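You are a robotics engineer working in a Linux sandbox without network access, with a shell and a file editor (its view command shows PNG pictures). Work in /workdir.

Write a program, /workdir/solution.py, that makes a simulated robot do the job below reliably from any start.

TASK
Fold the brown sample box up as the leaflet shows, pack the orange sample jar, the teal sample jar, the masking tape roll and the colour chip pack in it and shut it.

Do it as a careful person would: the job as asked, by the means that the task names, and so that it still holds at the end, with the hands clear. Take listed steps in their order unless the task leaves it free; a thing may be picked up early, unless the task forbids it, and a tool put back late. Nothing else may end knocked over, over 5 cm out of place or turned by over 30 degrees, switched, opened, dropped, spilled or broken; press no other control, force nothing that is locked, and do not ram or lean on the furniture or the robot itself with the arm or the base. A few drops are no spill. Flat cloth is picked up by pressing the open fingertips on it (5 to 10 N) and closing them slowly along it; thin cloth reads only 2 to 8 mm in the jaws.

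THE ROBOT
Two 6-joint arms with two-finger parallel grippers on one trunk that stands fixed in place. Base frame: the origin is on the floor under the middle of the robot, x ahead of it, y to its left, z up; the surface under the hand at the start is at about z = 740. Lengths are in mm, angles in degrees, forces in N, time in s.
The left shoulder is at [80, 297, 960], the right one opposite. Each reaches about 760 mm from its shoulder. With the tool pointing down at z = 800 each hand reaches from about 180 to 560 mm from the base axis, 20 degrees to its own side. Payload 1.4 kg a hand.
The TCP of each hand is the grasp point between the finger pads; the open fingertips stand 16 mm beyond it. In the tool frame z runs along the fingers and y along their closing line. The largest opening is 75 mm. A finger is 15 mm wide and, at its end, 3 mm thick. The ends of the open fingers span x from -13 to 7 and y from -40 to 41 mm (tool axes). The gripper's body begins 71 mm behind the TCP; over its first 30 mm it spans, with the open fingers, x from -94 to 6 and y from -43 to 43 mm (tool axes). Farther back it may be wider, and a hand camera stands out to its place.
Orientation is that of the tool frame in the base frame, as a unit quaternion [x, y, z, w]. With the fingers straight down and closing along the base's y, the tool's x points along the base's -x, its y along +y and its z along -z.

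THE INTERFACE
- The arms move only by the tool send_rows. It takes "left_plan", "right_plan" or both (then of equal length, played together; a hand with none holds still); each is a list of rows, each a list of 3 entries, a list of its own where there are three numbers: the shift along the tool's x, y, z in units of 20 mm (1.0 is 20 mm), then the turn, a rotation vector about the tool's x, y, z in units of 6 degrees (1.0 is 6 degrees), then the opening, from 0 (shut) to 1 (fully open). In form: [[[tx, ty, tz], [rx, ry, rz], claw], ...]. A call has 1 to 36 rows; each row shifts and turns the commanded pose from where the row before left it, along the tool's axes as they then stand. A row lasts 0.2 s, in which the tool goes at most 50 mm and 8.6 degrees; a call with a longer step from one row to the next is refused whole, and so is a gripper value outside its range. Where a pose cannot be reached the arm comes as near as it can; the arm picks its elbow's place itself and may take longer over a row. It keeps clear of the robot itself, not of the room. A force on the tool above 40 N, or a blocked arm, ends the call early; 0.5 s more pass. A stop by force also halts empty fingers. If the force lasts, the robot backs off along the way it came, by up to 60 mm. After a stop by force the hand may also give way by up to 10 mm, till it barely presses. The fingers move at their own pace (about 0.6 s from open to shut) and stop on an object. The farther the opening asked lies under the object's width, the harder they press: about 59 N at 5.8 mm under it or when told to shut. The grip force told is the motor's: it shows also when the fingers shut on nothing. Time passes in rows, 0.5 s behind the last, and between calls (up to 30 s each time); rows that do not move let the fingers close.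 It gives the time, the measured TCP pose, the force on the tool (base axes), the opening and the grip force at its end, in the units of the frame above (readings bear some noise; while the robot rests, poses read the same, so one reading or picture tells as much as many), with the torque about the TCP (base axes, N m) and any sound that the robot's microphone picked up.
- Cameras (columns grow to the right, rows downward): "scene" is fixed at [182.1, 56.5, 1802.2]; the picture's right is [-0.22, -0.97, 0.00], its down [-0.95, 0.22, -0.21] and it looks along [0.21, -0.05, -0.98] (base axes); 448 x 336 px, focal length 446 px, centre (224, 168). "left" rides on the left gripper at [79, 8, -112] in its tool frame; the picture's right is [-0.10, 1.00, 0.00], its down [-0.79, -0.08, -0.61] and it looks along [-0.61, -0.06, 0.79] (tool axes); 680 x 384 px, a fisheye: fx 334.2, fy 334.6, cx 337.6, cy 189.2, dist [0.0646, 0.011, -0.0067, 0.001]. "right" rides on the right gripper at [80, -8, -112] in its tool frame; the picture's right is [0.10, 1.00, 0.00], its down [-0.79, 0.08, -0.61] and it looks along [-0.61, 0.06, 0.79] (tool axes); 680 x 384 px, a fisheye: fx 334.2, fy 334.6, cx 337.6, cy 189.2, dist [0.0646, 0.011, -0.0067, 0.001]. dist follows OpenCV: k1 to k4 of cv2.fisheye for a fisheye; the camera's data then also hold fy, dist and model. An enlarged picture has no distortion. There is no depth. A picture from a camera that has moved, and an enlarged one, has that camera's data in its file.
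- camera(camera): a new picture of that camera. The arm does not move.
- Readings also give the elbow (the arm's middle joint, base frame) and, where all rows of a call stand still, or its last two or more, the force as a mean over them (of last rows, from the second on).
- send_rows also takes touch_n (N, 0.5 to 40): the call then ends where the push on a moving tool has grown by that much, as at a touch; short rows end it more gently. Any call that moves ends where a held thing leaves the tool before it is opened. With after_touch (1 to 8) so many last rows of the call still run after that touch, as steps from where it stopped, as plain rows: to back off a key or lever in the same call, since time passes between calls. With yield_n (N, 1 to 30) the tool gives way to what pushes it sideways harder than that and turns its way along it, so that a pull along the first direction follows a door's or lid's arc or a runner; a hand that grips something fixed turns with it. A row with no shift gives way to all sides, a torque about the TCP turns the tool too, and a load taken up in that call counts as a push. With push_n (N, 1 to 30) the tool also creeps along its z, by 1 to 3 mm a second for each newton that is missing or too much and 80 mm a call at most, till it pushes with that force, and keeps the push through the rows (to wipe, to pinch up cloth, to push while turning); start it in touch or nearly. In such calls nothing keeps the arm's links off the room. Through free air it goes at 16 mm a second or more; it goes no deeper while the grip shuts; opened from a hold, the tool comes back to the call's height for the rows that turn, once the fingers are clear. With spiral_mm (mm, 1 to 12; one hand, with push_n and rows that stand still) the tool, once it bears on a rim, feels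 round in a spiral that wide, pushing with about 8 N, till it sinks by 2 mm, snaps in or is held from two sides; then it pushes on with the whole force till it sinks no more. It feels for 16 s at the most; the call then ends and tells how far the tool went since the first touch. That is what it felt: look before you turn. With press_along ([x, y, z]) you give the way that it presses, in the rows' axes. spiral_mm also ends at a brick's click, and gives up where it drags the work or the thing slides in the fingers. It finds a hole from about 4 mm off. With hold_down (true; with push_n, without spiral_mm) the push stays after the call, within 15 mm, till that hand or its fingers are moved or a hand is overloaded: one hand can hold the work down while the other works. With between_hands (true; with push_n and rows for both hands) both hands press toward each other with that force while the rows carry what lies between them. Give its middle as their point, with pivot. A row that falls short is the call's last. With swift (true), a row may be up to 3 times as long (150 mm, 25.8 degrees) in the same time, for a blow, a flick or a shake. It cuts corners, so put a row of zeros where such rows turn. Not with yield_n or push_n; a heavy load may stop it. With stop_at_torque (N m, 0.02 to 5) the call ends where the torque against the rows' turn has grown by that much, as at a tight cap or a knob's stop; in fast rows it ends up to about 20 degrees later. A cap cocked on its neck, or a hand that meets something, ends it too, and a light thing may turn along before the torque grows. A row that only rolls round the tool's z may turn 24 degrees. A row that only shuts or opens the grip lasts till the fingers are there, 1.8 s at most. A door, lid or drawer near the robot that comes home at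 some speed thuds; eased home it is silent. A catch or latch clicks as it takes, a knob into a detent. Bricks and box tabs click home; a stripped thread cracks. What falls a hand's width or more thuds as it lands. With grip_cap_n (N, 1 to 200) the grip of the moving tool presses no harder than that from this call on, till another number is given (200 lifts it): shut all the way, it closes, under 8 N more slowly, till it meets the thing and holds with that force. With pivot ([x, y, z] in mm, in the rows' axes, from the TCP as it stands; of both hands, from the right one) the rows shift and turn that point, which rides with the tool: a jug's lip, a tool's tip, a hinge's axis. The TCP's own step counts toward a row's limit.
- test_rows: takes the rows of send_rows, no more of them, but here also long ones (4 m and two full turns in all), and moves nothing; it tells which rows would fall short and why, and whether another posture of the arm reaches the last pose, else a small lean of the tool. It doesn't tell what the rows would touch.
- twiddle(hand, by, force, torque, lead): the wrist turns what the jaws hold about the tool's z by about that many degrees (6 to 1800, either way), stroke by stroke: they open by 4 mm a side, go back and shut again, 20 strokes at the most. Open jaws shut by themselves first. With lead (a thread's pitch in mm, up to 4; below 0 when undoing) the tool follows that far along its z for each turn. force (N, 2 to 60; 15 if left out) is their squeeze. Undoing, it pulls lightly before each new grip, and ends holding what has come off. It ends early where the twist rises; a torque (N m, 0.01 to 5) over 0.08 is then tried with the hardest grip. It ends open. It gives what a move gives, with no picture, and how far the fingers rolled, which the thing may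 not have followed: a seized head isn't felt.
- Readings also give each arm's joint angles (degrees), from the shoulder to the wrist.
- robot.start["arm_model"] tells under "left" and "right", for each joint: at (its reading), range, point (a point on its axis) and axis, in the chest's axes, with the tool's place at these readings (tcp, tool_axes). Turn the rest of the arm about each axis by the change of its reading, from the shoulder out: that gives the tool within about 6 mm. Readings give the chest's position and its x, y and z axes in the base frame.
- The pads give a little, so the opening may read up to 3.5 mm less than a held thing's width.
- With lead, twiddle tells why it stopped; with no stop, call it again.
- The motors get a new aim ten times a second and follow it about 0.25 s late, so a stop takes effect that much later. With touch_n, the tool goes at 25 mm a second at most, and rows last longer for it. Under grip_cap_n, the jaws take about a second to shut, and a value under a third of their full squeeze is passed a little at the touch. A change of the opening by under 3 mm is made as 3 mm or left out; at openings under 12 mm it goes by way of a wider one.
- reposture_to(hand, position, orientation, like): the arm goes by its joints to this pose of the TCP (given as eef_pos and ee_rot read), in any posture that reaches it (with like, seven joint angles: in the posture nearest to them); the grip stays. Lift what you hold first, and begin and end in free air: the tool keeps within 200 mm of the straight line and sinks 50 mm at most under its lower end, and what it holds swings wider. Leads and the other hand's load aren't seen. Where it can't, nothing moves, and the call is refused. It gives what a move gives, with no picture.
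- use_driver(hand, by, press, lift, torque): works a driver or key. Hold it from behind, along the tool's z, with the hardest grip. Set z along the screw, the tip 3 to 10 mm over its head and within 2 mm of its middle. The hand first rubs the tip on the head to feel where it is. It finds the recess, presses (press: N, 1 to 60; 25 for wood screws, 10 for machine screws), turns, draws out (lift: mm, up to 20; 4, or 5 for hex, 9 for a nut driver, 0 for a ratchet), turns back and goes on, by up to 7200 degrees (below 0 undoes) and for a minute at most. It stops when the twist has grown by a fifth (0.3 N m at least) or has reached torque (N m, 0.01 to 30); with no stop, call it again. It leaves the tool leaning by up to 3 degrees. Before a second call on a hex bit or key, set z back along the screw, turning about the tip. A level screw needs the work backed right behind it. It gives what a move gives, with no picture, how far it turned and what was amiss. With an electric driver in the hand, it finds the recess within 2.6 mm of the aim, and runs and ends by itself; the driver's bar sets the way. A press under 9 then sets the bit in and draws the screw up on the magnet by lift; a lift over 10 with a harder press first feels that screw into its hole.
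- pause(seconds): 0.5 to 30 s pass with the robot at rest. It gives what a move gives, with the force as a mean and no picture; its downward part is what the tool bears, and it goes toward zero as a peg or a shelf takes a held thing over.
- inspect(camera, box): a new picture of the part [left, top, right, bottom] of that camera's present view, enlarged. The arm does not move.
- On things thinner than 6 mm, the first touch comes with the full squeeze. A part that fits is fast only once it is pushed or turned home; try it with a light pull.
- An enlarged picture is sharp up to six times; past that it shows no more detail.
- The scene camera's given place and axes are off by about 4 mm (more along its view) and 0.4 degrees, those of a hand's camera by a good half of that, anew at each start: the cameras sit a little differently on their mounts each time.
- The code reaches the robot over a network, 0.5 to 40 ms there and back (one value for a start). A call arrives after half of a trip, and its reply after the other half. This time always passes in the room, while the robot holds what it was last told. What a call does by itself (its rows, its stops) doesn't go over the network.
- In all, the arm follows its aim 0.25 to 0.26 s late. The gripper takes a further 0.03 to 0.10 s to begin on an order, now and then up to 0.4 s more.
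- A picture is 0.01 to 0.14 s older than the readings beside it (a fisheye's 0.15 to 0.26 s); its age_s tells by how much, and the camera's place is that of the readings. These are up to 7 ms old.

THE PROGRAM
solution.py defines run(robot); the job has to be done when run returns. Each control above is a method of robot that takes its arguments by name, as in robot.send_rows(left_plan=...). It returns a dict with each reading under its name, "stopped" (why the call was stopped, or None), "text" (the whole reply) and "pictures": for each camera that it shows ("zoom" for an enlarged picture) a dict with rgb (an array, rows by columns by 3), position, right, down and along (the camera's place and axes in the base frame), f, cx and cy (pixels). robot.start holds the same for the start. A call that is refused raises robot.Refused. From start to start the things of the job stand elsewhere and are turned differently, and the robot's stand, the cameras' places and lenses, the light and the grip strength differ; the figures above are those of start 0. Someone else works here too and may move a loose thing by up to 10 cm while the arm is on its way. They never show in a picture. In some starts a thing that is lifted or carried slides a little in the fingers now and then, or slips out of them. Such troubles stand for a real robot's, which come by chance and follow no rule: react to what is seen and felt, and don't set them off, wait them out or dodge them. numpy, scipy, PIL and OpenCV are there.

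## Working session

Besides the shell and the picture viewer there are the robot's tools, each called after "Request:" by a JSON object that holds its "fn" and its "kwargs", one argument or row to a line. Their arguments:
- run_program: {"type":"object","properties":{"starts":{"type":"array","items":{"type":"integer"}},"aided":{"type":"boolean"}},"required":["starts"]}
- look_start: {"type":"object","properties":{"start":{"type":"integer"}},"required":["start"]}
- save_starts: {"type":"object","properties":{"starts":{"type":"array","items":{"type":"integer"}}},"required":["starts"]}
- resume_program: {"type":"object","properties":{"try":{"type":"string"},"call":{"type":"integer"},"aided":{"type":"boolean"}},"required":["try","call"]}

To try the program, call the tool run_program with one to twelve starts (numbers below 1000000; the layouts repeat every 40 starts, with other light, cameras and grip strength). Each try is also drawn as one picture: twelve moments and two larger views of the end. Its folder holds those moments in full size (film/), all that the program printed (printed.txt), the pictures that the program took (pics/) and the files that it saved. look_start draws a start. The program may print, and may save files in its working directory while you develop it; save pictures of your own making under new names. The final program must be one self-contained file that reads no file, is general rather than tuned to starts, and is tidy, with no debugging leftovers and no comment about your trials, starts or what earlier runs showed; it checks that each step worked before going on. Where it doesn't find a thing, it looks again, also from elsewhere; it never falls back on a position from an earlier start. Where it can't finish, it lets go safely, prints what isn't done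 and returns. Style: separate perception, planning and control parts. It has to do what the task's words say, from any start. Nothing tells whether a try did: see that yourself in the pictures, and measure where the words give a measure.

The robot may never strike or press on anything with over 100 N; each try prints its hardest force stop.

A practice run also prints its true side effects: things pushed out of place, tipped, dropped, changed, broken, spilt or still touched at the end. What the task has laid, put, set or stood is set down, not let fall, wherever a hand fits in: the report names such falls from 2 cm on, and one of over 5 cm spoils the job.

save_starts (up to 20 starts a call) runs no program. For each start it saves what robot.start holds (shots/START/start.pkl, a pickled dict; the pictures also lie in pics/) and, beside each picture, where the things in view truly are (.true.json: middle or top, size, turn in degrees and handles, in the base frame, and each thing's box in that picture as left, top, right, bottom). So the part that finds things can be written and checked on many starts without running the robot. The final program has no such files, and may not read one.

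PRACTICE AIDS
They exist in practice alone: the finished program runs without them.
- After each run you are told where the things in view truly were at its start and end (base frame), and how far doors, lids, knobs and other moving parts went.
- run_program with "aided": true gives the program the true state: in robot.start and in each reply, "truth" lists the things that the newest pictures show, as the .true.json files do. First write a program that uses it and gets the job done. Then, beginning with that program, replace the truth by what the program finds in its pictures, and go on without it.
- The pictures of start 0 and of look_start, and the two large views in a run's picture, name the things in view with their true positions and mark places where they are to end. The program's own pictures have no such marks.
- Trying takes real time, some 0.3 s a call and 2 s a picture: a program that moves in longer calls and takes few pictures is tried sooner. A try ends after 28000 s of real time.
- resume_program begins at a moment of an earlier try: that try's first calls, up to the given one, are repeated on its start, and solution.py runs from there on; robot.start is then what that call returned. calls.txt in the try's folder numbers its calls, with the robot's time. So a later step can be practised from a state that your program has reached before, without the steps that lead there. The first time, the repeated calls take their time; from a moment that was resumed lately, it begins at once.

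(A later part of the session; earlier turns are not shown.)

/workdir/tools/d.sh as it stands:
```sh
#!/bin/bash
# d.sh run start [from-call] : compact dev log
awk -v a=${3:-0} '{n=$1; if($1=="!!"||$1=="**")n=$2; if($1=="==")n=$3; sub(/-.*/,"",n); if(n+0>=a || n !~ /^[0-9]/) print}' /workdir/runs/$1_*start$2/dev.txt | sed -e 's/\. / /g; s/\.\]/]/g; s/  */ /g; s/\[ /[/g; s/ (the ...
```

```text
truly, at the start (base frame, mm): brown sample box middle [419.0, -127.0, 741.0], turned 171.0 degrees; orange sample jar middle [371.0, 246.0, 759.0], turned -79.0 degrees; brown sample box inside top [418.0, -129.0, 743.0], turned 171.0 degrees; teal sample jar middle [385.0, 172.0, 759.0], turned -79.0 degrees; masking tape roll middle [459.0, 262.0, 753.0], turned -169.0 degrees; colour chip pack middle [474.0, 187.0, 753.0], turned -79.0 degrees; brown sample box right side middle [302.0, -109.0, 741.0], turned to 0.0 degrees (shut 90.0, open 0.0); brown sample box right front ear middle [319.0, 2.0, 741.0], turned to -0.0 degrees (shut 90.0, open 0.0); picking tray middle [425.0, 218.0, 747.0], turned -79.0 degrees; brown sample box right back ear middle [285.0, -221.0, 741.0], turned to 0.0 degrees (shut 90.0, open 0.0); brown sample box front wall middle [436.0, -15.0, 741.0], turned to -0.0 degrees (shut 90.0, open 0.0); brown sample box wall top middle [440.0, 15.0, 741.0], turned to -0.0 degrees (shut 90.0, open 0.0); brown sample box inner wall middle [444.0, 44.0, 741.0], turned to -0.0 degrees (shut 90.0, open 0.0); brown sample box back wall middle [402.0, -239.0, 741.0], turned to -0.0 degrees (shut 90.0, open 0.0); brown sample box right lid wing middle [279.0, -333.0, 741.0], turned to 0.0 degrees (shut 90.0, open 0.0); brown sample box left side middle [536.0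, -144.0, 741.0], turned to 0.0 degrees (shut 90.0, open 0.0)
truly, at the end (base frame, mm): brown sample box middle [395.0, -77.0, 741.0], turned -173.0 degrees; orange sample jar middle [414.0, -113.0, 758.0], turned 150.0 degrees; teal sample jar middle [354.0, -125.0, 758.0], turned -32.0 degrees; masking tape roll middle [435.0, -47.0, 752.0], turned 159.0 degrees; colour chip pack middle [353.0, -54.0, 752.0], turned -141.0 degrees; mini roller sleeve middle [317.0, -621.0, 770.0], turned 180.0 degrees; folded teal t-shirt middle [464.0, 478.0, 792.0], turned -90.0 degrees; stencil brush middle [317.0, -679.0, 781.0], turned 180.0 degrees; folded teal t-shirt middle [477.0, 477.0, 771.0], turned -89.0 degrees; sanding block middle [407.0, -575.0, 758.0], turned -90.0 degrees; folded teal t-shirt middle [468.0, 480.0, 750.0], turned -91.0 degrees; pink tape roll middle [317.0, -746.0, 749.0], turned 180.0 degrees; picking tray middle [426.0, 218.0, 747.0], turned -79.0 degrees; green tape roll middle [317.0, -829.0, 749.0], turned 180.0 degrees; brown sample box right back ear middle [343.0, -167.0, 768.0], turned to 89.5 degrees (shut 90.0, open 0.0)
truly, parts that move: brown sample box right side turns from 90 (shut) to 0 (open) degrees: 0 at the start, 0 to 146.7 on the way, 89.7 at the end; brown sample box right front ear turns from 90 (shut) to 0 (open) degrees: -0 at the start, -27.9 to 146.1 on the way, 89.6 at the end; brown sample box right back ear turns from 90 (shut) to 0 (open) degrees: 0 at the start, -27.9 to 147.9 on the way, 89.5 at the end; brown sample box front wall turns from 90 (shut) to 0 (open) degrees: -0 at the start, -0.2 to 90.7 on the way, 89.5 at the end; brown sample box wall top turns from 90 (shut) to 0 (open) degrees: -0 at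 the start, -0.7 to 90.3 on the way, 86.9 at the end; brown sample box inner wall turns from 90 (shut) to 0 (open) degrees: -0 at the start, -0 to 124 on the way, 92.3 at the end; brown sample box back wall turns from 90 (shut) to 0 (open) degrees: -0 at the start, -1.1 to 90.5 on the way, 87.7 at the end; brown sample box right lid wing turns from 90 (shut) to 0 (open) degrees: 0 at the start, 0 to 148.6 on the way, 88.1 at the end

start 183: the program ran to its end; ended at 1868 s after 947 calls; force stops 0; side effects: none; picture: runs/098_start183/film.png
truly, at the start (base frame, mm): brown sample box middle [381.0, -243.0, 741.0], turned -164.0 degrees; orange sample jar middle [400.0, 135.0, 759.0], turned -107.0 degrees; brown sample box inside top [381.0, -245.0, 743.0], turned -164.0 degrees; teal sample jar middle [378.0, 62.0, 759.0], turned -107.0 degrees; masking tape roll middle [486.0, 106.0, 753.0], turned 163.0 degrees; colour chip pack middle [463.0, 33.0, 753.0], turned -107.0 degrees; folded teal t-shirt middle [414.0, 328.0, 792.0], turned -90.0 degrees; brown sample box right front ear middle [236.0, -169.0, 741.0], turned to -0.0 degrees (shut 90.0, open 0.0); brown sample box right side middle [267.0, -277.0, 741.0], turned to -0.0 degrees (shut 90.0, open 0.0); brown sample box front wall middle [349.0, -135.0, 741.0], turned to -0.0 degrees (shut 90.0, open 0.0); brown sample box wall top middle [340.0, -106.0, 741.0], turned to 0.0 degrees (shut 90.0, open 0.0); folded teal t-shirt middle [427.0, 327.0, 771.0], turned -89.0 degrees; brown sample box inner wall middle [332.0, -78.0, 741.0], turned to 0.0 degrees (shut 90.0, open 0.0); folded teal t-shirt middle [418.0, 330.0, 750.0], turned -91.0 degrees; brown sample box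 right back ear middle [299.0, -385.0, 741.0], turned to 0.0 degrees (shut 90.0, open 0.0); brown sample box left front ear middle [462.0, -102.0, 741.0], turned to -0.0 degrees (shut 90.0, open 0.0)
truly, at the end (base frame, mm): brown sample box middle [443.0, -220.0, 741.0], turned 174.0 degrees; orange sample jar middle [443.0, -264.0, 758.0], turned -111.0 degrees; brown sample box inside top [443.0, -222.0, 743.0], turned 174.0 degrees; teal sample jar middle [390.0, -260.0, 758.0], turned -73.0 degrees; masking tape roll middle [486.0, -196.0, 752.0], turned 168.0 degrees; colour chip pack middle [410.0, -191.0, 752.0], turned 24.0 degrees; folded teal t-shirt middle [414.0, 328.0, 792.0], turned -90.0 degrees; folded teal t-shirt middle [427.0, 327.0, 771.0], turned -89.0 degrees; folded teal t-shirt middle [418.0, 330.0, 750.0], turned -91.0 degrees; sanding block middle [357.0, -725.0, 758.0], turned -90.0 degrees; brown sample box right back ear middle [372.0, -297.0, 768.0], turned to 89.5 degrees (shut 90.0, open 0.0); mini roller sleeve middle [267.0, -771.0, 770.0], turned 180.0 degrees; brown sample box back wall middle [433.0, -308.0, 768.0], turned to 87.8 degrees (shut 90.0, open 0.0); brown sample box left back ear middle [496.0, -310.0, 768.0], turned to 89.5 degrees (shut 90.0, open 0.0); stencil brush middle [267.0, -829.0, 781.0], turned 180.0 degrees; brown sample box right lid wing middle [357.0, -216.0, 770.0], turned to 93.2 degrees (shut 90.0, open 0.0)
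truly, parts that move: brown sample box right front ear turns from 90 (shut) to 0 (open) degrees: -0 at the start, -36.2 to 146.5 on the way, 89.6 at the end; brown sample box right side turns from 90 (shut) to 0 (open) degrees: -0 at the start, -0 to 148.7 on the way, 89.7 at the end; brown sample box front wall turns from 90 (shut) to 0 (open) degrees: -0 at the start, -0.2 to 90.5 on the way, 89.5 at the end; brown sample box wall top turns from 90 (shut) to 0 (open) degrees: 0 at the start, -0.6 to 97.3 on the way, 92.7 at the end; brown sample box inner wall turns from 90 (shut) to 0 (open) degrees: 0 at the start, 0 to 100.1 on the way, 86.9 at the end; brown sample box right back ear turns from 90 (shut) to 0 (open) degrees: 0 at the start, -36.2 to 147.9 on the way, 89.5 at the end; brown sample box left front ear turns from 90 (shut) to 0 (open) degrees: -0 at the start, -27.9 to 146.2 on the way, 89.6 at the end; brown sample box back wall turns from 90 (shut) to 0 (open) degrees: -0 at the start, -0.5 to 90.5 on the way, 87.8 at the end

start 186: the program ran to its end; ended at 1728 s after 855 calls; force stops 2, the hardest at 40 N; side effects: none; picture: runs/098_start186/film.png
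truly, at the start (base frame, mm): brown sample box middle [404.0, -240.0, 741.0], turned 172.0 degrees; orange sample jar middle [439.0, 96.0, 759.0], turned -90.0 degrees; brown sample box inside top [403.0, -242.0, 743.0], turned 172.0 degrees; teal sample jar middle [438.0, 20.0, 759.0], turned -90.0 degrees; masking tape roll middle [529.0, 93.0, 753.0], turned 180.0 degrees; colour chip pack middle [528.0, 17.0, 753.0], turned -90.0 degrees; brown sample box right side middle [287.0, -224.0, 741.0], turned to 0.0 degrees (shut 90.0, open 0.0); brown sample box right back ear middle [272.0, -336.0, 741.0], turned to 0.0 degrees (shut 90.0, open 0.0); brown sample box right front ear middle [302.0, -113.0, 741.0], turned to -0.0 degrees (shut 90.0, open 0.0); brown sample box back wall middle [388.0, -353.0, 741.0], turned to -0.0 degrees (shut 90.0, open 0.0); folded teal t-shirt middle [464.0, 328.0, 792.0], turned -90.0 degrees; brown sample box front wall middle [419.0, -128.0, 741.0], turned to -0.0 degrees (shut 90.0, open 0.0); brown sample box wall top middle [423.0, -99.0, 741.0], turned to -0.0 degrees (shut 90.0, open 0.0); folded teal t-shirt middle [477.0, 327.0, 771.0], turned -89.0 degrees; brown sample box inner wall middle [427.0, -69.0, 741.0], turned to -0.0 degrees (shut 90.0, open 0.0); folded teal t-shirt middle [468.0, 330.0, 750.0], turned -91.0 degrees
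truly, at the end (base frame, mm): brown sample box middle [464.0, -224.0, 741.0], turned 180.0 degrees; orange sample jar middle [468.0, -268.0, 758.0], turned -134.0 degrees; brown sample box inside top [464.0, -225.0, 743.0], turned 180.0 degrees; teal sample jar middle [411.0, -268.0, 758.0], turned 151.0 degrees; masking tape roll middle [494.0, -203.0, 752.0], turned 176.0 degrees; colour chip pack middle [420.0, -200.0, 752.0], turned -70.0 degrees; folded teal t-shirt middle [464.0, 328.0, 792.0], turned -90.0 degrees; folded teal t-shirt middle [477.0, 327.0, 771.0], turned -89.0 degrees; folded teal t-shirt middle [468.0, 330.0, 750.0], turned -91.0 degrees; brown sample box right back ear middle [402.0, -307.0, 768.0], turned to 89.5 degrees (shut 90.0, open 0.0); mini roller sleeve middle [317.0, -771.0, 770.0], turned 180.0 degrees; sanding block middle [407.0, -725.0, 758.0], turned -90.0 degrees; brown sample box back wall middle [464.0, -311.0, 768.0], turned to 87.7 degrees (shut 90.0, open 0.0); stencil brush middle [317.0, -829.0, 781.0], turned 180.0 degrees; brown sample box right lid wing middle [377.0, -228.0, 770.0], turned to 88.6 degrees (shut 90.0, open 0.0); brown sample box right side middle [373.0, -223.0, 768.0], turned to 89.7 degrees (shut 90.0, open 0.0)
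truly, parts that move: brown sample box right side turns from 90 (shut) to 0 (open) degrees: 0 at the start, 0 to 150.7 on the way, 89.7 at the end; brown sample box right back ear turns from 90 (shut) to 0 (open) degrees: 0 at the start, -43.8 to 151.3 on the way, 89.5 at the end; brown sample box right front ear turns from 90 (shut) to 0 (open) degrees: -0 at the start, -43.9 to 147.1 on the way, 89.6 at the end; brown sample box back wall turns from 90 (shut) to 0 (open) degrees: -0 at the start, -0.9 to 90.5 on the way, 87.7 at the end; brown sample box front wall turns from 90 (shut) to 0 (open) degrees: -0 at the start, -0.2 to 90.6 on the way, 89.5 at the end; brown sample box wall top turns from 90 (shut) to 0 (open) degrees: -0 at the start, -0.4 to 94 on the way, 91.7 at the end; brown sample box inner wall turns from 90 (shut) to 0 (open) degrees: -0 at the start, -0 to 108.7 on the way, 87.5 at the end; brown sample box right lid wing turns from 90 (shut) to 0 (open) degrees: 0 at the start, 0 to 151.7 on the way, 88.6 at the end

start 173: the program ran to its end; ended at 1774 s after 856 calls; force stops 1, the hardest at 54 N; side effects: none; picture: runs/098_start173/film.png
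truly, at the start (base frame, mm): brown sample box middle [294.0, -129.0, 741.0], turned -173.0 degrees; orange sample jar middle [310.0, 212.0, 759.0], turned -86.0 degrees; brown sample box inside top [294.0, -131.0, 743.0], turned -173.0 degrees; teal sample jar middle [315.0, 136.0, 759.0], turned -86.0 degrees; masking tape roll middle [400.0, 217.0, 753.0], turned -176.0 degrees; colour chip pack middle [405.0, 141.0, 753.0], turned -86.0 degrees; picking tray middle [360.0, 178.0, 747.0], turned -86.0 degrees; brown sample box front wall middle [280.0, -17.0, 741.0], turned to -0.0 degrees (shut 90.0, open 0.0); brown sample box wall top middle [276.0, 13.0, 741.0], turned to -0.0 degrees (shut 90.0, open 0.0); brown sample box right side middle [177.0, -144.0, 741.0], turned to 0.0 degrees (shut 90.0, open 0.0); brown sample box right front ear middle [163.0, -33.0, 741.0], turned to -0.0 degrees (shut 90.0, open 0.0); brown sample box inner wall middle [272.0, 42.0, 741.0], turned to -0.0 degrees (shut 90.0, open 0.0); brown sample box left side middle [411.0, -114.0, 741.0], turned to 0.0 degrees (shut 90.0, open 0.0); brown sample box left front ear middle [397.0, -3.0, 741.0], turned to -0.0 degrees (shut 90.0, open 0.0); brown sample box back wall middle [308.0, -242.0, 741.0], turned to -0.0 degrees (shut 90.0, open 0.0); brown sample box right back ear middle [191.0, -256.0, 741.0], turned to 0.0 degrees (shut 90.0, open 0.0)
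truly, at the end (base frame, mm): brown sample box middle [447.0, -212.0, 741.0], turned -179.0 degrees; orange sample jar middle [454.0, -257.0, 758.0], turned -143.0 degrees; teal sample jar middle [398.0, -260.0, 758.0], turned 174.0 degrees; masking tape roll middle [483.0, -186.0, 752.0], turned -180.0 degrees; colour chip pack middle [412.0, -192.0, 752.0], turned 32.0 degrees; folded teal t-shirt middle [364.0, 428.0, 792.0], turned -90.0 degrees; folded teal t-shirt middle [377.0, 427.0, 771.0], turned -89.0 degrees; folded teal t-shirt middle [368.0, 430.0, 750.0], turned -91.0 degrees; sanding block middle [307.0, -625.0, 758.0], turned -90.0 degrees; mini roller sleeve middle [217.0, -671.0, 770.0], turned 180.0 degrees; stencil brush middle [217.0, -729.0, 781.0], turned 180.0 degrees; brown sample box right back ear middle [387.0, -297.0, 768.0], turned to 89.5 degrees (shut 90.0, open 0.0); brown sample box back wall middle [449.0, -300.0, 768.0], turned to 87.7 degrees (shut 90.0, open 0.0); picking tray middle [366.0, 178.0, 747.0], turned -88.0 degrees; pink tape roll middle [217.0, -796.0, 749.0], turned 180.0 degrees; brown sample box right lid wing middle [360.0, -219.0, 771.0], turned to 88.1 degrees (shut 90.0, open 0.0)
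truly, parts that move: brown sample box front wall turns from 90 (shut) to 0 (open) degrees: -0 at the start, -0.2 to 90.6 on the way, 89.5 at the end; brown sample box wall top turns from 90 (shut) to 0 (open) degrees: -0 at the start, -0.3 to 91.6 on the way, 89.9 at the end; brown sample box right side turns from 90 (shut) to 0 (open) degrees: 0 at the start, 0 to 157 on the way, 89.6 at the end; brown sample box right front ear turns from 90 (shut) to 0 (open) degrees: -0 at the start, -65.2 to 143.7 on the way, 89.6 at the end; brown sample box inner wall turns from 90 (shut) to 0 (open) degrees: -0 at the start, -0 to 110.7 on the way, 89.3 at the end; brown sample box left side turns from 90 (shut) to 0 (open) degrees: 0 at the start, 0 to 148.1 on the way, 89.6 at the end; brown sample box left front ear turns from 90 (shut) to 0 (open) degrees: -0 at the start, -27.8 to 144.3 on the way, 89.6 at the end; brown sample box back wall turns from 90 (shut) to 0 (open) degrees: -0 at the start, -1 to 90.5 on the way, 87.7 at the end

start 188: the program ran to its end; ended at 2276 s after 1113 calls; force stops 3, the hardest at 40 N; side effects: none; picture: runs/098_start188/film.png
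truly, at the start (base frame, mm): brown sample box middle [358.0, -108.0, 741.0], turned -175.0 degrees; orange sample jar middle [381.0, 236.0, 759.0], turned -103.0 degrees; brown sample box inside top [359.0, -110.0, 743.0], turned -175.0 degrees; teal sample jar middle [364.0, 162.0, 759.0], turned -103.0 degrees; masking tape roll middle [468.0, 214.0, 753.0], turned 167.0 degrees; colour chip pack middle [452.0, 140.0, 753.0], turned -103.0 degrees; brown sample box right front ear middle [232.0, -6.0, 741.0], turned to -0.0 degrees (shut 90.0, open 0.0); brown sample box right side middle [241.0, -118.0, 741.0], turned to -0.0 degrees (shut 90.0, open 0.0); brown sample box front wall middle [349.0, 5.0, 741.0], turned to -0.0 degrees (shut 90.0, open 0.0); picking tray middle [419.0, 188.0, 747.0], turned -103.0 degrees; brown sample box wall top middle [347.0, 34.0, 741.0], turned to 0.0 degrees (shut 90.0, open 0.0); folded teal t-shirt middle [364.0, 428.0, 792.0], turned -90.0 degrees; brown sample box inner wall middle [344.0, 64.0, 741.0], turned to 0.0 degrees (shut 90.0, open 0.0); folded teal t-shirt middle [377.0, 427.0, 771.0], turned -89.0 degrees; folded teal t-shirt middle [368.0, 430.0, 750.0], turned -91.0 degrees; brown sample box right back ear middle [250.0, -230.0, 741.0], turned to 0.0 degrees (shut 90.0, open 0.0)
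truly, at the end (base frame, mm): brown sample box middle [378.0, -86.0, 741.0], turned -176.0 degrees; orange sample jar middle [393.0, -125.0, 758.0], turned -138.0 degrees; teal sample jar middle [333.0, -134.0, 758.0], turned -17.0 degrees; masking tape roll middle [417.0, -56.0, 752.0], turned 14.0 degrees; colour chip pack middle [341.0, -66.0, 752.0], turned -145.0 degrees; folded teal t-shirt middle [364.0, 428.0, 792.0], turned -90.0 degrees; folded teal t-shirt middle [377.0, 427.0, 771.0], turned -89.0 degrees; folded teal t-shirt middle [368.0, 430.0, 750.0], turned -91.0 degrees; sanding block middle [307.0, -625.0, 758.0], turned -90.0 degrees; mini roller sleeve middle [217.0, -671.0, 770.0], turned 180.0 degrees; stencil brush middle [217.0, -729.0, 781.0], turned 180.0 degrees; picking tray middle [419.0, 188.0, 747.0], turned -103.0 degrees; pink tape roll middle [217.0, -796.0, 749.0], turned 180.0 degrees; brown sample box right back ear middle [321.0, -173.0, 768.0], turned to 89.5 degrees (shut 90.0, open 0.0); wooden caddy middle [428.0, -825.0, 775.0], turned -90.0 degrees; teal t-shirt middle [668.0, 417.0, 774.0], its own corners (two of the hem, then the upper outer ends) [[660.0, 373.0, 741.0], [641.0, 423.0, 742.0], [658.0, 532.0, 741.0], [725.0, 377.0, 741.0]], the middle of its top edge [668.0, 446.0, 796.0], 18% lying open
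truly, parts that move: brown sample box right front ear turns from 90 (shut) to 0 (open) degrees: -0 at the start, -14 to 145.3 on the way, 89.6 at the end; brown sample box right side turns from 90 (shut) to 0 (open) degrees: -0 at the start, -0 to 141.4 on the way, 89.7 at the end; brown sample box front wall turns from 90 (shut) to 0 (open) degrees: -0 at the start, -0.2 to 91.5 on the way, 89.5 at the end; brown sample box wall top turns from 90 (shut) to 0 (open) degrees: 0 at the start, -0.3 to 95.3 on the way, 90.5 at the end; brown sample box inner wall turns from 90 (shut) to 0 (open) degrees: 0 at the start, 0 to 117.6 on the way, 88.7 at the end; brown sample box right back ear turns from 90 (shut) to 0 (open) degrees: 0 at the start, -14 to 150.9 on the way, 89.5 at the end; brown sample box back wall turns from 90 (shut) to 0 (open) degrees: -0 at the start, -1 to 90.5 on the way, 87.8 at the end; brown sample box right lid wing turns from 90 (shut) to 0 (open) degrees: 0 at the start, 0 to 152.9 on the way, 90.5 at the end

start 163: the program ran to its end; ended at 1853 s after 910 calls; force stops 0; side effects: none; picture: runs/098_start163/film.png
truly, at the start (base frame, mm): brown sample box middle [326.0, -279.0, 741.0], turned 177.0 degrees; orange sample jar middle [289.0, 150.0, 759.0], turned -92.0 degrees; brown sample box inside top [326.0, -281.0, 743.0], turned 177.0 degrees; teal sample jar middle [286.0, 74.0, 759.0], turned -92.0 degrees; masking tape roll middle [379.0, 144.0, 753.0], turned 178.0 degrees; colour chip pack middle [376.0, 68.0, 753.0], turned -92.0 degrees; brown sample box front wall middle [331.0, -166.0, 741.0], turned to -0.0 degrees (shut 90.0, open 0.0); picking tray middle [335.0, 110.0, 747.0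], turned -92.0 degrees; brown sample box wall top middle [332.0, -136.0, 741.0], turned to -0.0 degrees (shut 90.0, open 0.0); brown sample box inner wall middle [334.0, -107.0, 741.0], turned to -0.0 degrees (shut 90.0, open 0.0); brown sample box right front ear middle [213.0, -161.0, 741.0], turned to -0.0 degrees (shut 90.0, open 0.0); brown sample box left front ear middle [449.0, -172.0, 741.0], turned to -0.0 degrees (shut 90.0, open 0.0); brown sample box right side middle [208.0, -274.0, 741.0], turned to 0.0 degrees (shut 90.0, open 0.0); brown sample box left side middle [444.0, -285.0, 741.0], turned to 0.0 degrees (shut 90.0, open 0.0); brown sample box back wall middle [321.0, -392.0, 741.0], turned to -0.0 degrees (shut 90.0, open 0.0); brown sample box right back ear middle [203.0, -386.0, 741.0], turned to 0.0 degrees (shut 90.0, open 0.0)
truly, at the end (base frame, mm): brown sample box middle [411.0, -175.0, 741.0], turned 172.0 degrees; orange sample jar middle [414.0, -219.0, 758.0], turned 4.0 degrees; brown sample box inside top [411.0, -176.0, 743.0], turned 172.0 degrees; teal sample jar middle [358.0, -211.0, 758.0], turned -37.0 degrees; masking tape roll middle [448.0, -158.0, 752.0], turned 171.0 degrees; colour chip pack middle [375.0, -145.0, 752.0], turned -177.0 degrees; folded teal t-shirt middle [364.0, 328.0, 792.0], turned -90.0 degrees; folded teal t-shirt middle [377.0, 327.0, 771.0], turned -89.0 degrees; folded teal t-shirt middle [368.0, 330.0, 750.0], turned -91.0 degrees; sanding block middle [307.0, -725.0, 758.0], turned -90.0 degrees; mini roller sleeve middle [217.0, -771.0, 770.0], turned 180.0 degrees; brown sample box right back ear middle [338.0, -249.0, 768.0], turned to 89.8 degrees (shut 90.0, open 0.0); brown sample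 box back wall middle [399.0, -261.0, 768.0], turned to 87.9 degrees (shut 90.0, open 0.0); stencil brush middle [217.0, -829.0, 781.0], turned 180.0 degrees; picking tray middle [337.0, 112.0, 747.0], turned -90.0 degrees; brown sample box right lid wing middle [324.0, -167.0, 770.0], turned to 91.5 degrees (shut 90.0, open 0.0)
truly, parts that move: brown sample box front wall turns from 90 (shut) to 0 (open) degrees: -0 at the start, -0.2 to 90.5 on the way, 89.5 at the end; brown sample box wall top turns from 90 (shut) to 0 (open) degrees: -0 at the start, -0.4 to 90.4 on the way, 87.2 at the end; brown sample box inner wall turns from 90 (shut) to 0 (open) degrees: -0 at the start, -0 to 124.5 on the way, 92.1 at the end; brown sample box right front ear turns from 90 (shut) to 0 (open) degrees: -0 at the start, -27.8 to 143.9 on the way, 89.6 at the end; brown sample box left front ear turns from 90 (shut) to 0 (open) degrees: -0 at the start, -24.7 to 144.8 on the way, 89.6 at the end; brown sample box right side turns from 90 (shut) to 0 (open) degrees: 0 at the start, 0 to 148.2 on the way, 89.6 at the end; brown sample box left side turns from 90 (shut) to 0 (open) degrees: 0 at the start, 0 to 146.6 on the way, 89.6 at the end; brown sample box back wall turns from 90 (shut) to 0 (open) degrees: -0 at the start, -1 to 90.5 on the way, 87.9 at the end
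```

```bash
cd /workdir && for s in 180 197 160 174 190 193 198 183 186 173 188 163; do echo "== $s: carry $(grep -c ' carry' runs/098_start$s/dev.txt) crease $(grep -c ' crease' runs/098_start$s/dev.txt) fw $(grep -c ' crease far wing' runs/098_start$s/dev.txt) over $(grep -c ' overfold' runs/098_start$s/dev.txt) ear $(grep -c ' ear ' runs/098_start$s/dev.txt) roll $(grep -c ' roll_over' runs/098_start$s/dev.txt) lower $(grep -c ' lower_lid' runs/098_start$s/dev.txt) press $(grep -c ' press_lid' runs/098_start$s/dev.txt) | $(W=135 tools/d.sh 098 $s | grep ' see' | tail -1)"; W=135 tools/d.sh 098 $s | grep -E 'RAISED|STOPPED|FAILED|force at|thud'; done
```

```text
== 180: carry 8 crease 7 fw 1 over 2 ear 5 roll 1 lower 1 press 0 | 868 see++ 0.98 [415 -248 -3] err [-4 -3 -1] back 86/88 lid 93/95 flap 86/85?
== 197: carry 12 crease 7 fw 1 over 3 ear 5 roll 1 lower 1 press 0 | 970 see 0.97 [403 -135 -1] err [-2 5 1] back 85/88 lid 93/95 flap 90/85
== 160: carry 6 crease 7 fw 2 over 3 ear 4 roll 1 lower 1 press 0 | 897 see+ 0.98 [364 -93 5] err [-2 7 1] back 88/88 lid 100/94? flap 86/85?
== 174: carry 10 crease 7 fw 1 over 4 ear 5 roll 1 lower 1 press 0 | 1004 see++ 0.97 [415 -108 3] err [1 -1 -1] back 92/88 lid 86/94 flap 72/85?
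840 RAISED the teal sample jar slipped out of the fingers
== 190: carry 7 crease 7 fw 1 over 3 ear 4 roll 1 lower 1 press 1 | 908 see++ 0.99 [411 -155 -5] err [1 -1 -0] back 89/88 lid 88/95 flap 85/85?
 !! 194 row 1 (right): force at 40 N
== 193: carry 7 crease 6 fw 1 over 2 ear 4 roll 1 lower 1 press 0 | 806 see+ 0.98 [376 -78 13] err [-1 3 1] back 88/88 lid 90/94 flap 76/85?
== 198: carry 9 crease 7 fw 1 over 3 ear 4 roll 1 lower 1 press 1 | 926 see+ 0.97 [407 -80 6] err [12 -3 -1] back 87/88 lid 98/95 flap 86/85?
 !! 225 row 1 (right): force at 40 N
== 183: carry 9 crease 7 fw 1 over 2 ear 4 roll 2 lower 1 press 0 | 945 see 0.94 [427 -222 -6] err [-16 -2 -0] back 86/88 lid 93/94 flap 93/85
== 186: carry 6 crease 7 fw 1 over 2 ear 5 roll 1 lower 1 press 0 | 853 see++ 0.99 [452 -224 0] err [-12 0 0] back 87/88 lid 98/95 flap 70/85?
 !! 87 row 11 (right): force at 40 N
75-90 crease far (24, 6.5) room 32 cost 0 al 0.96/70 [-1.8 0.5 0.4 -0.3] STOPPED
 !! 152 row 1 (right): force at 40 N
== 173: carry 4 crease 9 fw 1 over 3 ear 4 roll 1 lower 1 press 0 | 854 see++ 0.97 [435 -220 0] err [-12 -8 -1] back 85/88 lid 100/94 flap 66/85
 !! 121 row 11 (right): force at 54 N
111-124 crease far (26, 7) room 33 cost 0 al 0.97/75 [1.2 0.5 -1.1 -0.4] STOPPED
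== 188: carry 10 crease 12 fw 1 over 4 ear 5 roll 2 lower 1 press 0 | 1111 see++ 0.99 [385 -82 5] err [7 4 1] back 89/88 lid 101/95 flap 54/85?
 !! 94 row 8 (right): force at 40 N
85-97 crease far (24, 6.5) room 24 cost 0 al 0.94/70 [-1.6 1.6 0.5 -0 ] STOPPED
 !! 204 row 9 (right): force at 40 N
192-207 crease near (26, 7) room 9 cost 0 al 0.92/75 [0.1 -1.1 -0.5 -0.5] STOPPED
 !! 812 row 2 (right): force at 40 N
803-815 crease flap (24, 6.5) room 34 cost 0 al 0.98/167 [-1.9 -1.8 -1.1 -0.2] STOPPED
== 163: carry 9 crease 6 fw 1 over 3 ear 5 roll 1 lower 1 press 0 | 908 see++ 0.99 [414 -172 -6] err [3 3 2] back 93/88? lid 103/94? flap 54/85?
```

View /workdir/runs/098_start188/film.png

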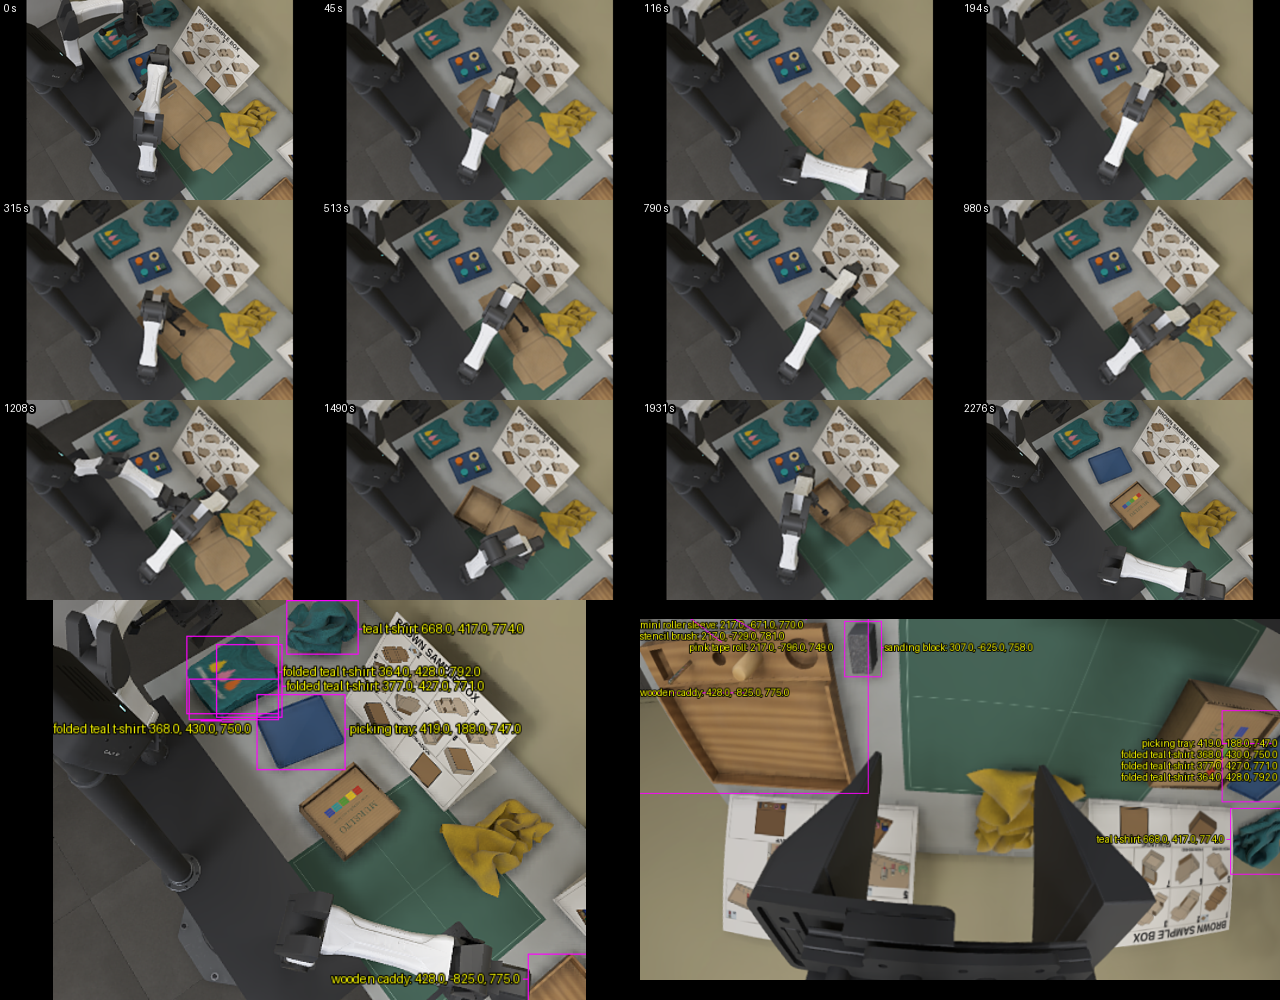

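```bash
cd /workdir && for s in 180 197 160 174 190 193 198 183 186 173 188 163; do echo $s $(tail -1 runs/098_start$s/dev.txt) $(stat -c %y runs/098_start$s/table.pkl | cut -c12-19) $(stat -c %y runs/098_start$s/film.png | cut -c12-19); done; W=150 tools/d.sh 098 174 800 | sed -n 1,48p
```

```text
180 cpu 142 real 1907 15:30:58 00:00:00
197 cpu 153 real 2308 15:31:07 00:00:00
160 cpu 150 real 2054 15:30:44 00:00:00
174 cpu 188 real 2263 15:30:24 00:00:00
190 cpu 185 real 1929 15:30:27 00:00:00
193 cpu 132 real 1769 15:31:07 00:00:00
198 cpu 172 real 1928 15:30:30 00:00:00
183 cpu 124 real 2005 15:30:44 00:00:00
186 cpu 153 real 1773 15:30:45 00:00:00
173 cpu 125 real 1894 15:30:51 00:00:00
188 cpu 178 real 2359 15:30:26 00:00:00
163 cpu 146 real 1904 15:31:00 00:00:00
table edge 250.0 right -590.0 tray [518 162.9] [208.8 192.7] None
808 see 0.95 [413 -70 -0] err [3 -1 -1] near 88/89 far 91/89
812 thing orange 1.00 [464 208] [-3 2.9] 0 uv [50 278]
816 did left rating 11 tilt 20 w 38.4
826 did left rating 11 tilt 20 w 50.4
817-826 place left 20 room 17 cost 1 al 0.91/150 [-0.7 -0.3 -1 0.1] 
828 thing orange 1.00 [425 -118] [2.7 -1.2] 0 uv [12 -48]
831 thing teal s 0.94 [452 130] [-3 -0.1] 0 uv [39 200]
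837 did left rating 12 tilt 0 w 38.6
 !! 839 row 10 (left): heldleft
840 RAISED the teal sample jar slipped out of the fingers
842 thing teal s 0.09 [281 -88] [-171.8 -144.5] 180 uv [-131 -19]
846 thing teal s 0.90 [451 56] [-1.8 0 ] 180 uv [38 126]
849 thing teal s 0.93 [450 55] [-3 -1.2] 180 uv [37 125]
853 did left rating 12 tilt 0 w 38.8
864 did left rating 5 tilt 0 w 50.8
854-864 place left 0 room 9 cost 4 al 0.90/165 [-2.3 0.2 1.3 0.2] 
866 thing teal s 0.94 [363 -113] [-2.8 -0.3] 180 uv [-47 -43]
870 thing maskin 0.98 [557 193] [1 3.9] 0 uv [147 262]
876 did left rating 11 tilt 10 w 51.6
888 did left rating 9 tilt 10 w 64.6
877-888 place left -10 room 10 cost 1 al 0.91/146 [2.3 1.8 0.9 0.1] 
890 thing maskin 0.95 [452 -43] [1.6 0.8] 0 uv [39 25]
893 thing colour 1.01 [542 118] [-2 3.9] 0 uv [130 186]
899 did left rating 10 tilt 32 w 0.0
905 thing colour 1.03 [479 181] [-0.2 3.6] 0 uv [67 248]
908 thing colour 1.04 [476 179] [-3 2.4] 0 uv [64 247]
914 did left rating 12 tilt 0 w 35.2
924 did left rating 8 tilt 0 w 48.2
915-924 place left 0 room 12 cost 4 al 0.96/141 [-0.3 0.7 -0.7 -0.2] 
926 thing colour 1.05 [373 -44] [-0.7 0.1] 0 uv [-39 23]
931 see 0.94 [412 -70 0] err [2 -1 0] 
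933 thing orange 0.84 [425 -119] [2.5 -2.2] 0 uv [12 -49]
933 thing teal s 0.78 [366 -113] [0 -0.2] 180 uv [-46 -43]
933 thing maskin 0.27 [441 -160] [-9 -115.7] 0 uv [29 -90]
933 thing colour 1.01 [375 -44] [1 -0.2] 0 uv [-37 26]
== CK 934 t 1934 next shut real 2069
934-945 carry [410 -120 -5] room 39 cost 0 al 0.95/128 [1.5 4.6 1.9 -0.1] 
948 see 0.93 [409 -119 -5] err [2 -1 -1] near 88/89 far 90/89
949-958 backstop room 40 cost 0 al 0.95/193 [-0.7 -1.2 -3.4 0.2] 
958-964 lower_lid room 16 cost 0 al 0.84/116 [-2.5 2.9 -2.4 0.2] 
974 see 0.90 [414 -116 0] err [-2 -2 -1] lid 67/68 flap 86/59
 flap [85.2 73.7] true [101.8 85.7] L [7.8 121.9 65 ] back 90
977 see 0.79 [422 -115 0] err [6 -1 -1] lid 67/68 flap 68/60?
 flap [96.3 83.1] true [101.2 85.8] L [-5.6 100.2 64.6] back 90
980 see 0.92 [412 -117 0] err [-4 -3 -1] lid 68/66 flap 65/76
 flap [95 89.9] true [91.3 82.9] L [4.1 91.3 62.5] back 90
983 see 0.90 [413 -117 0] err [-3 -3 -1] lid 66/63 flap 89/91
```

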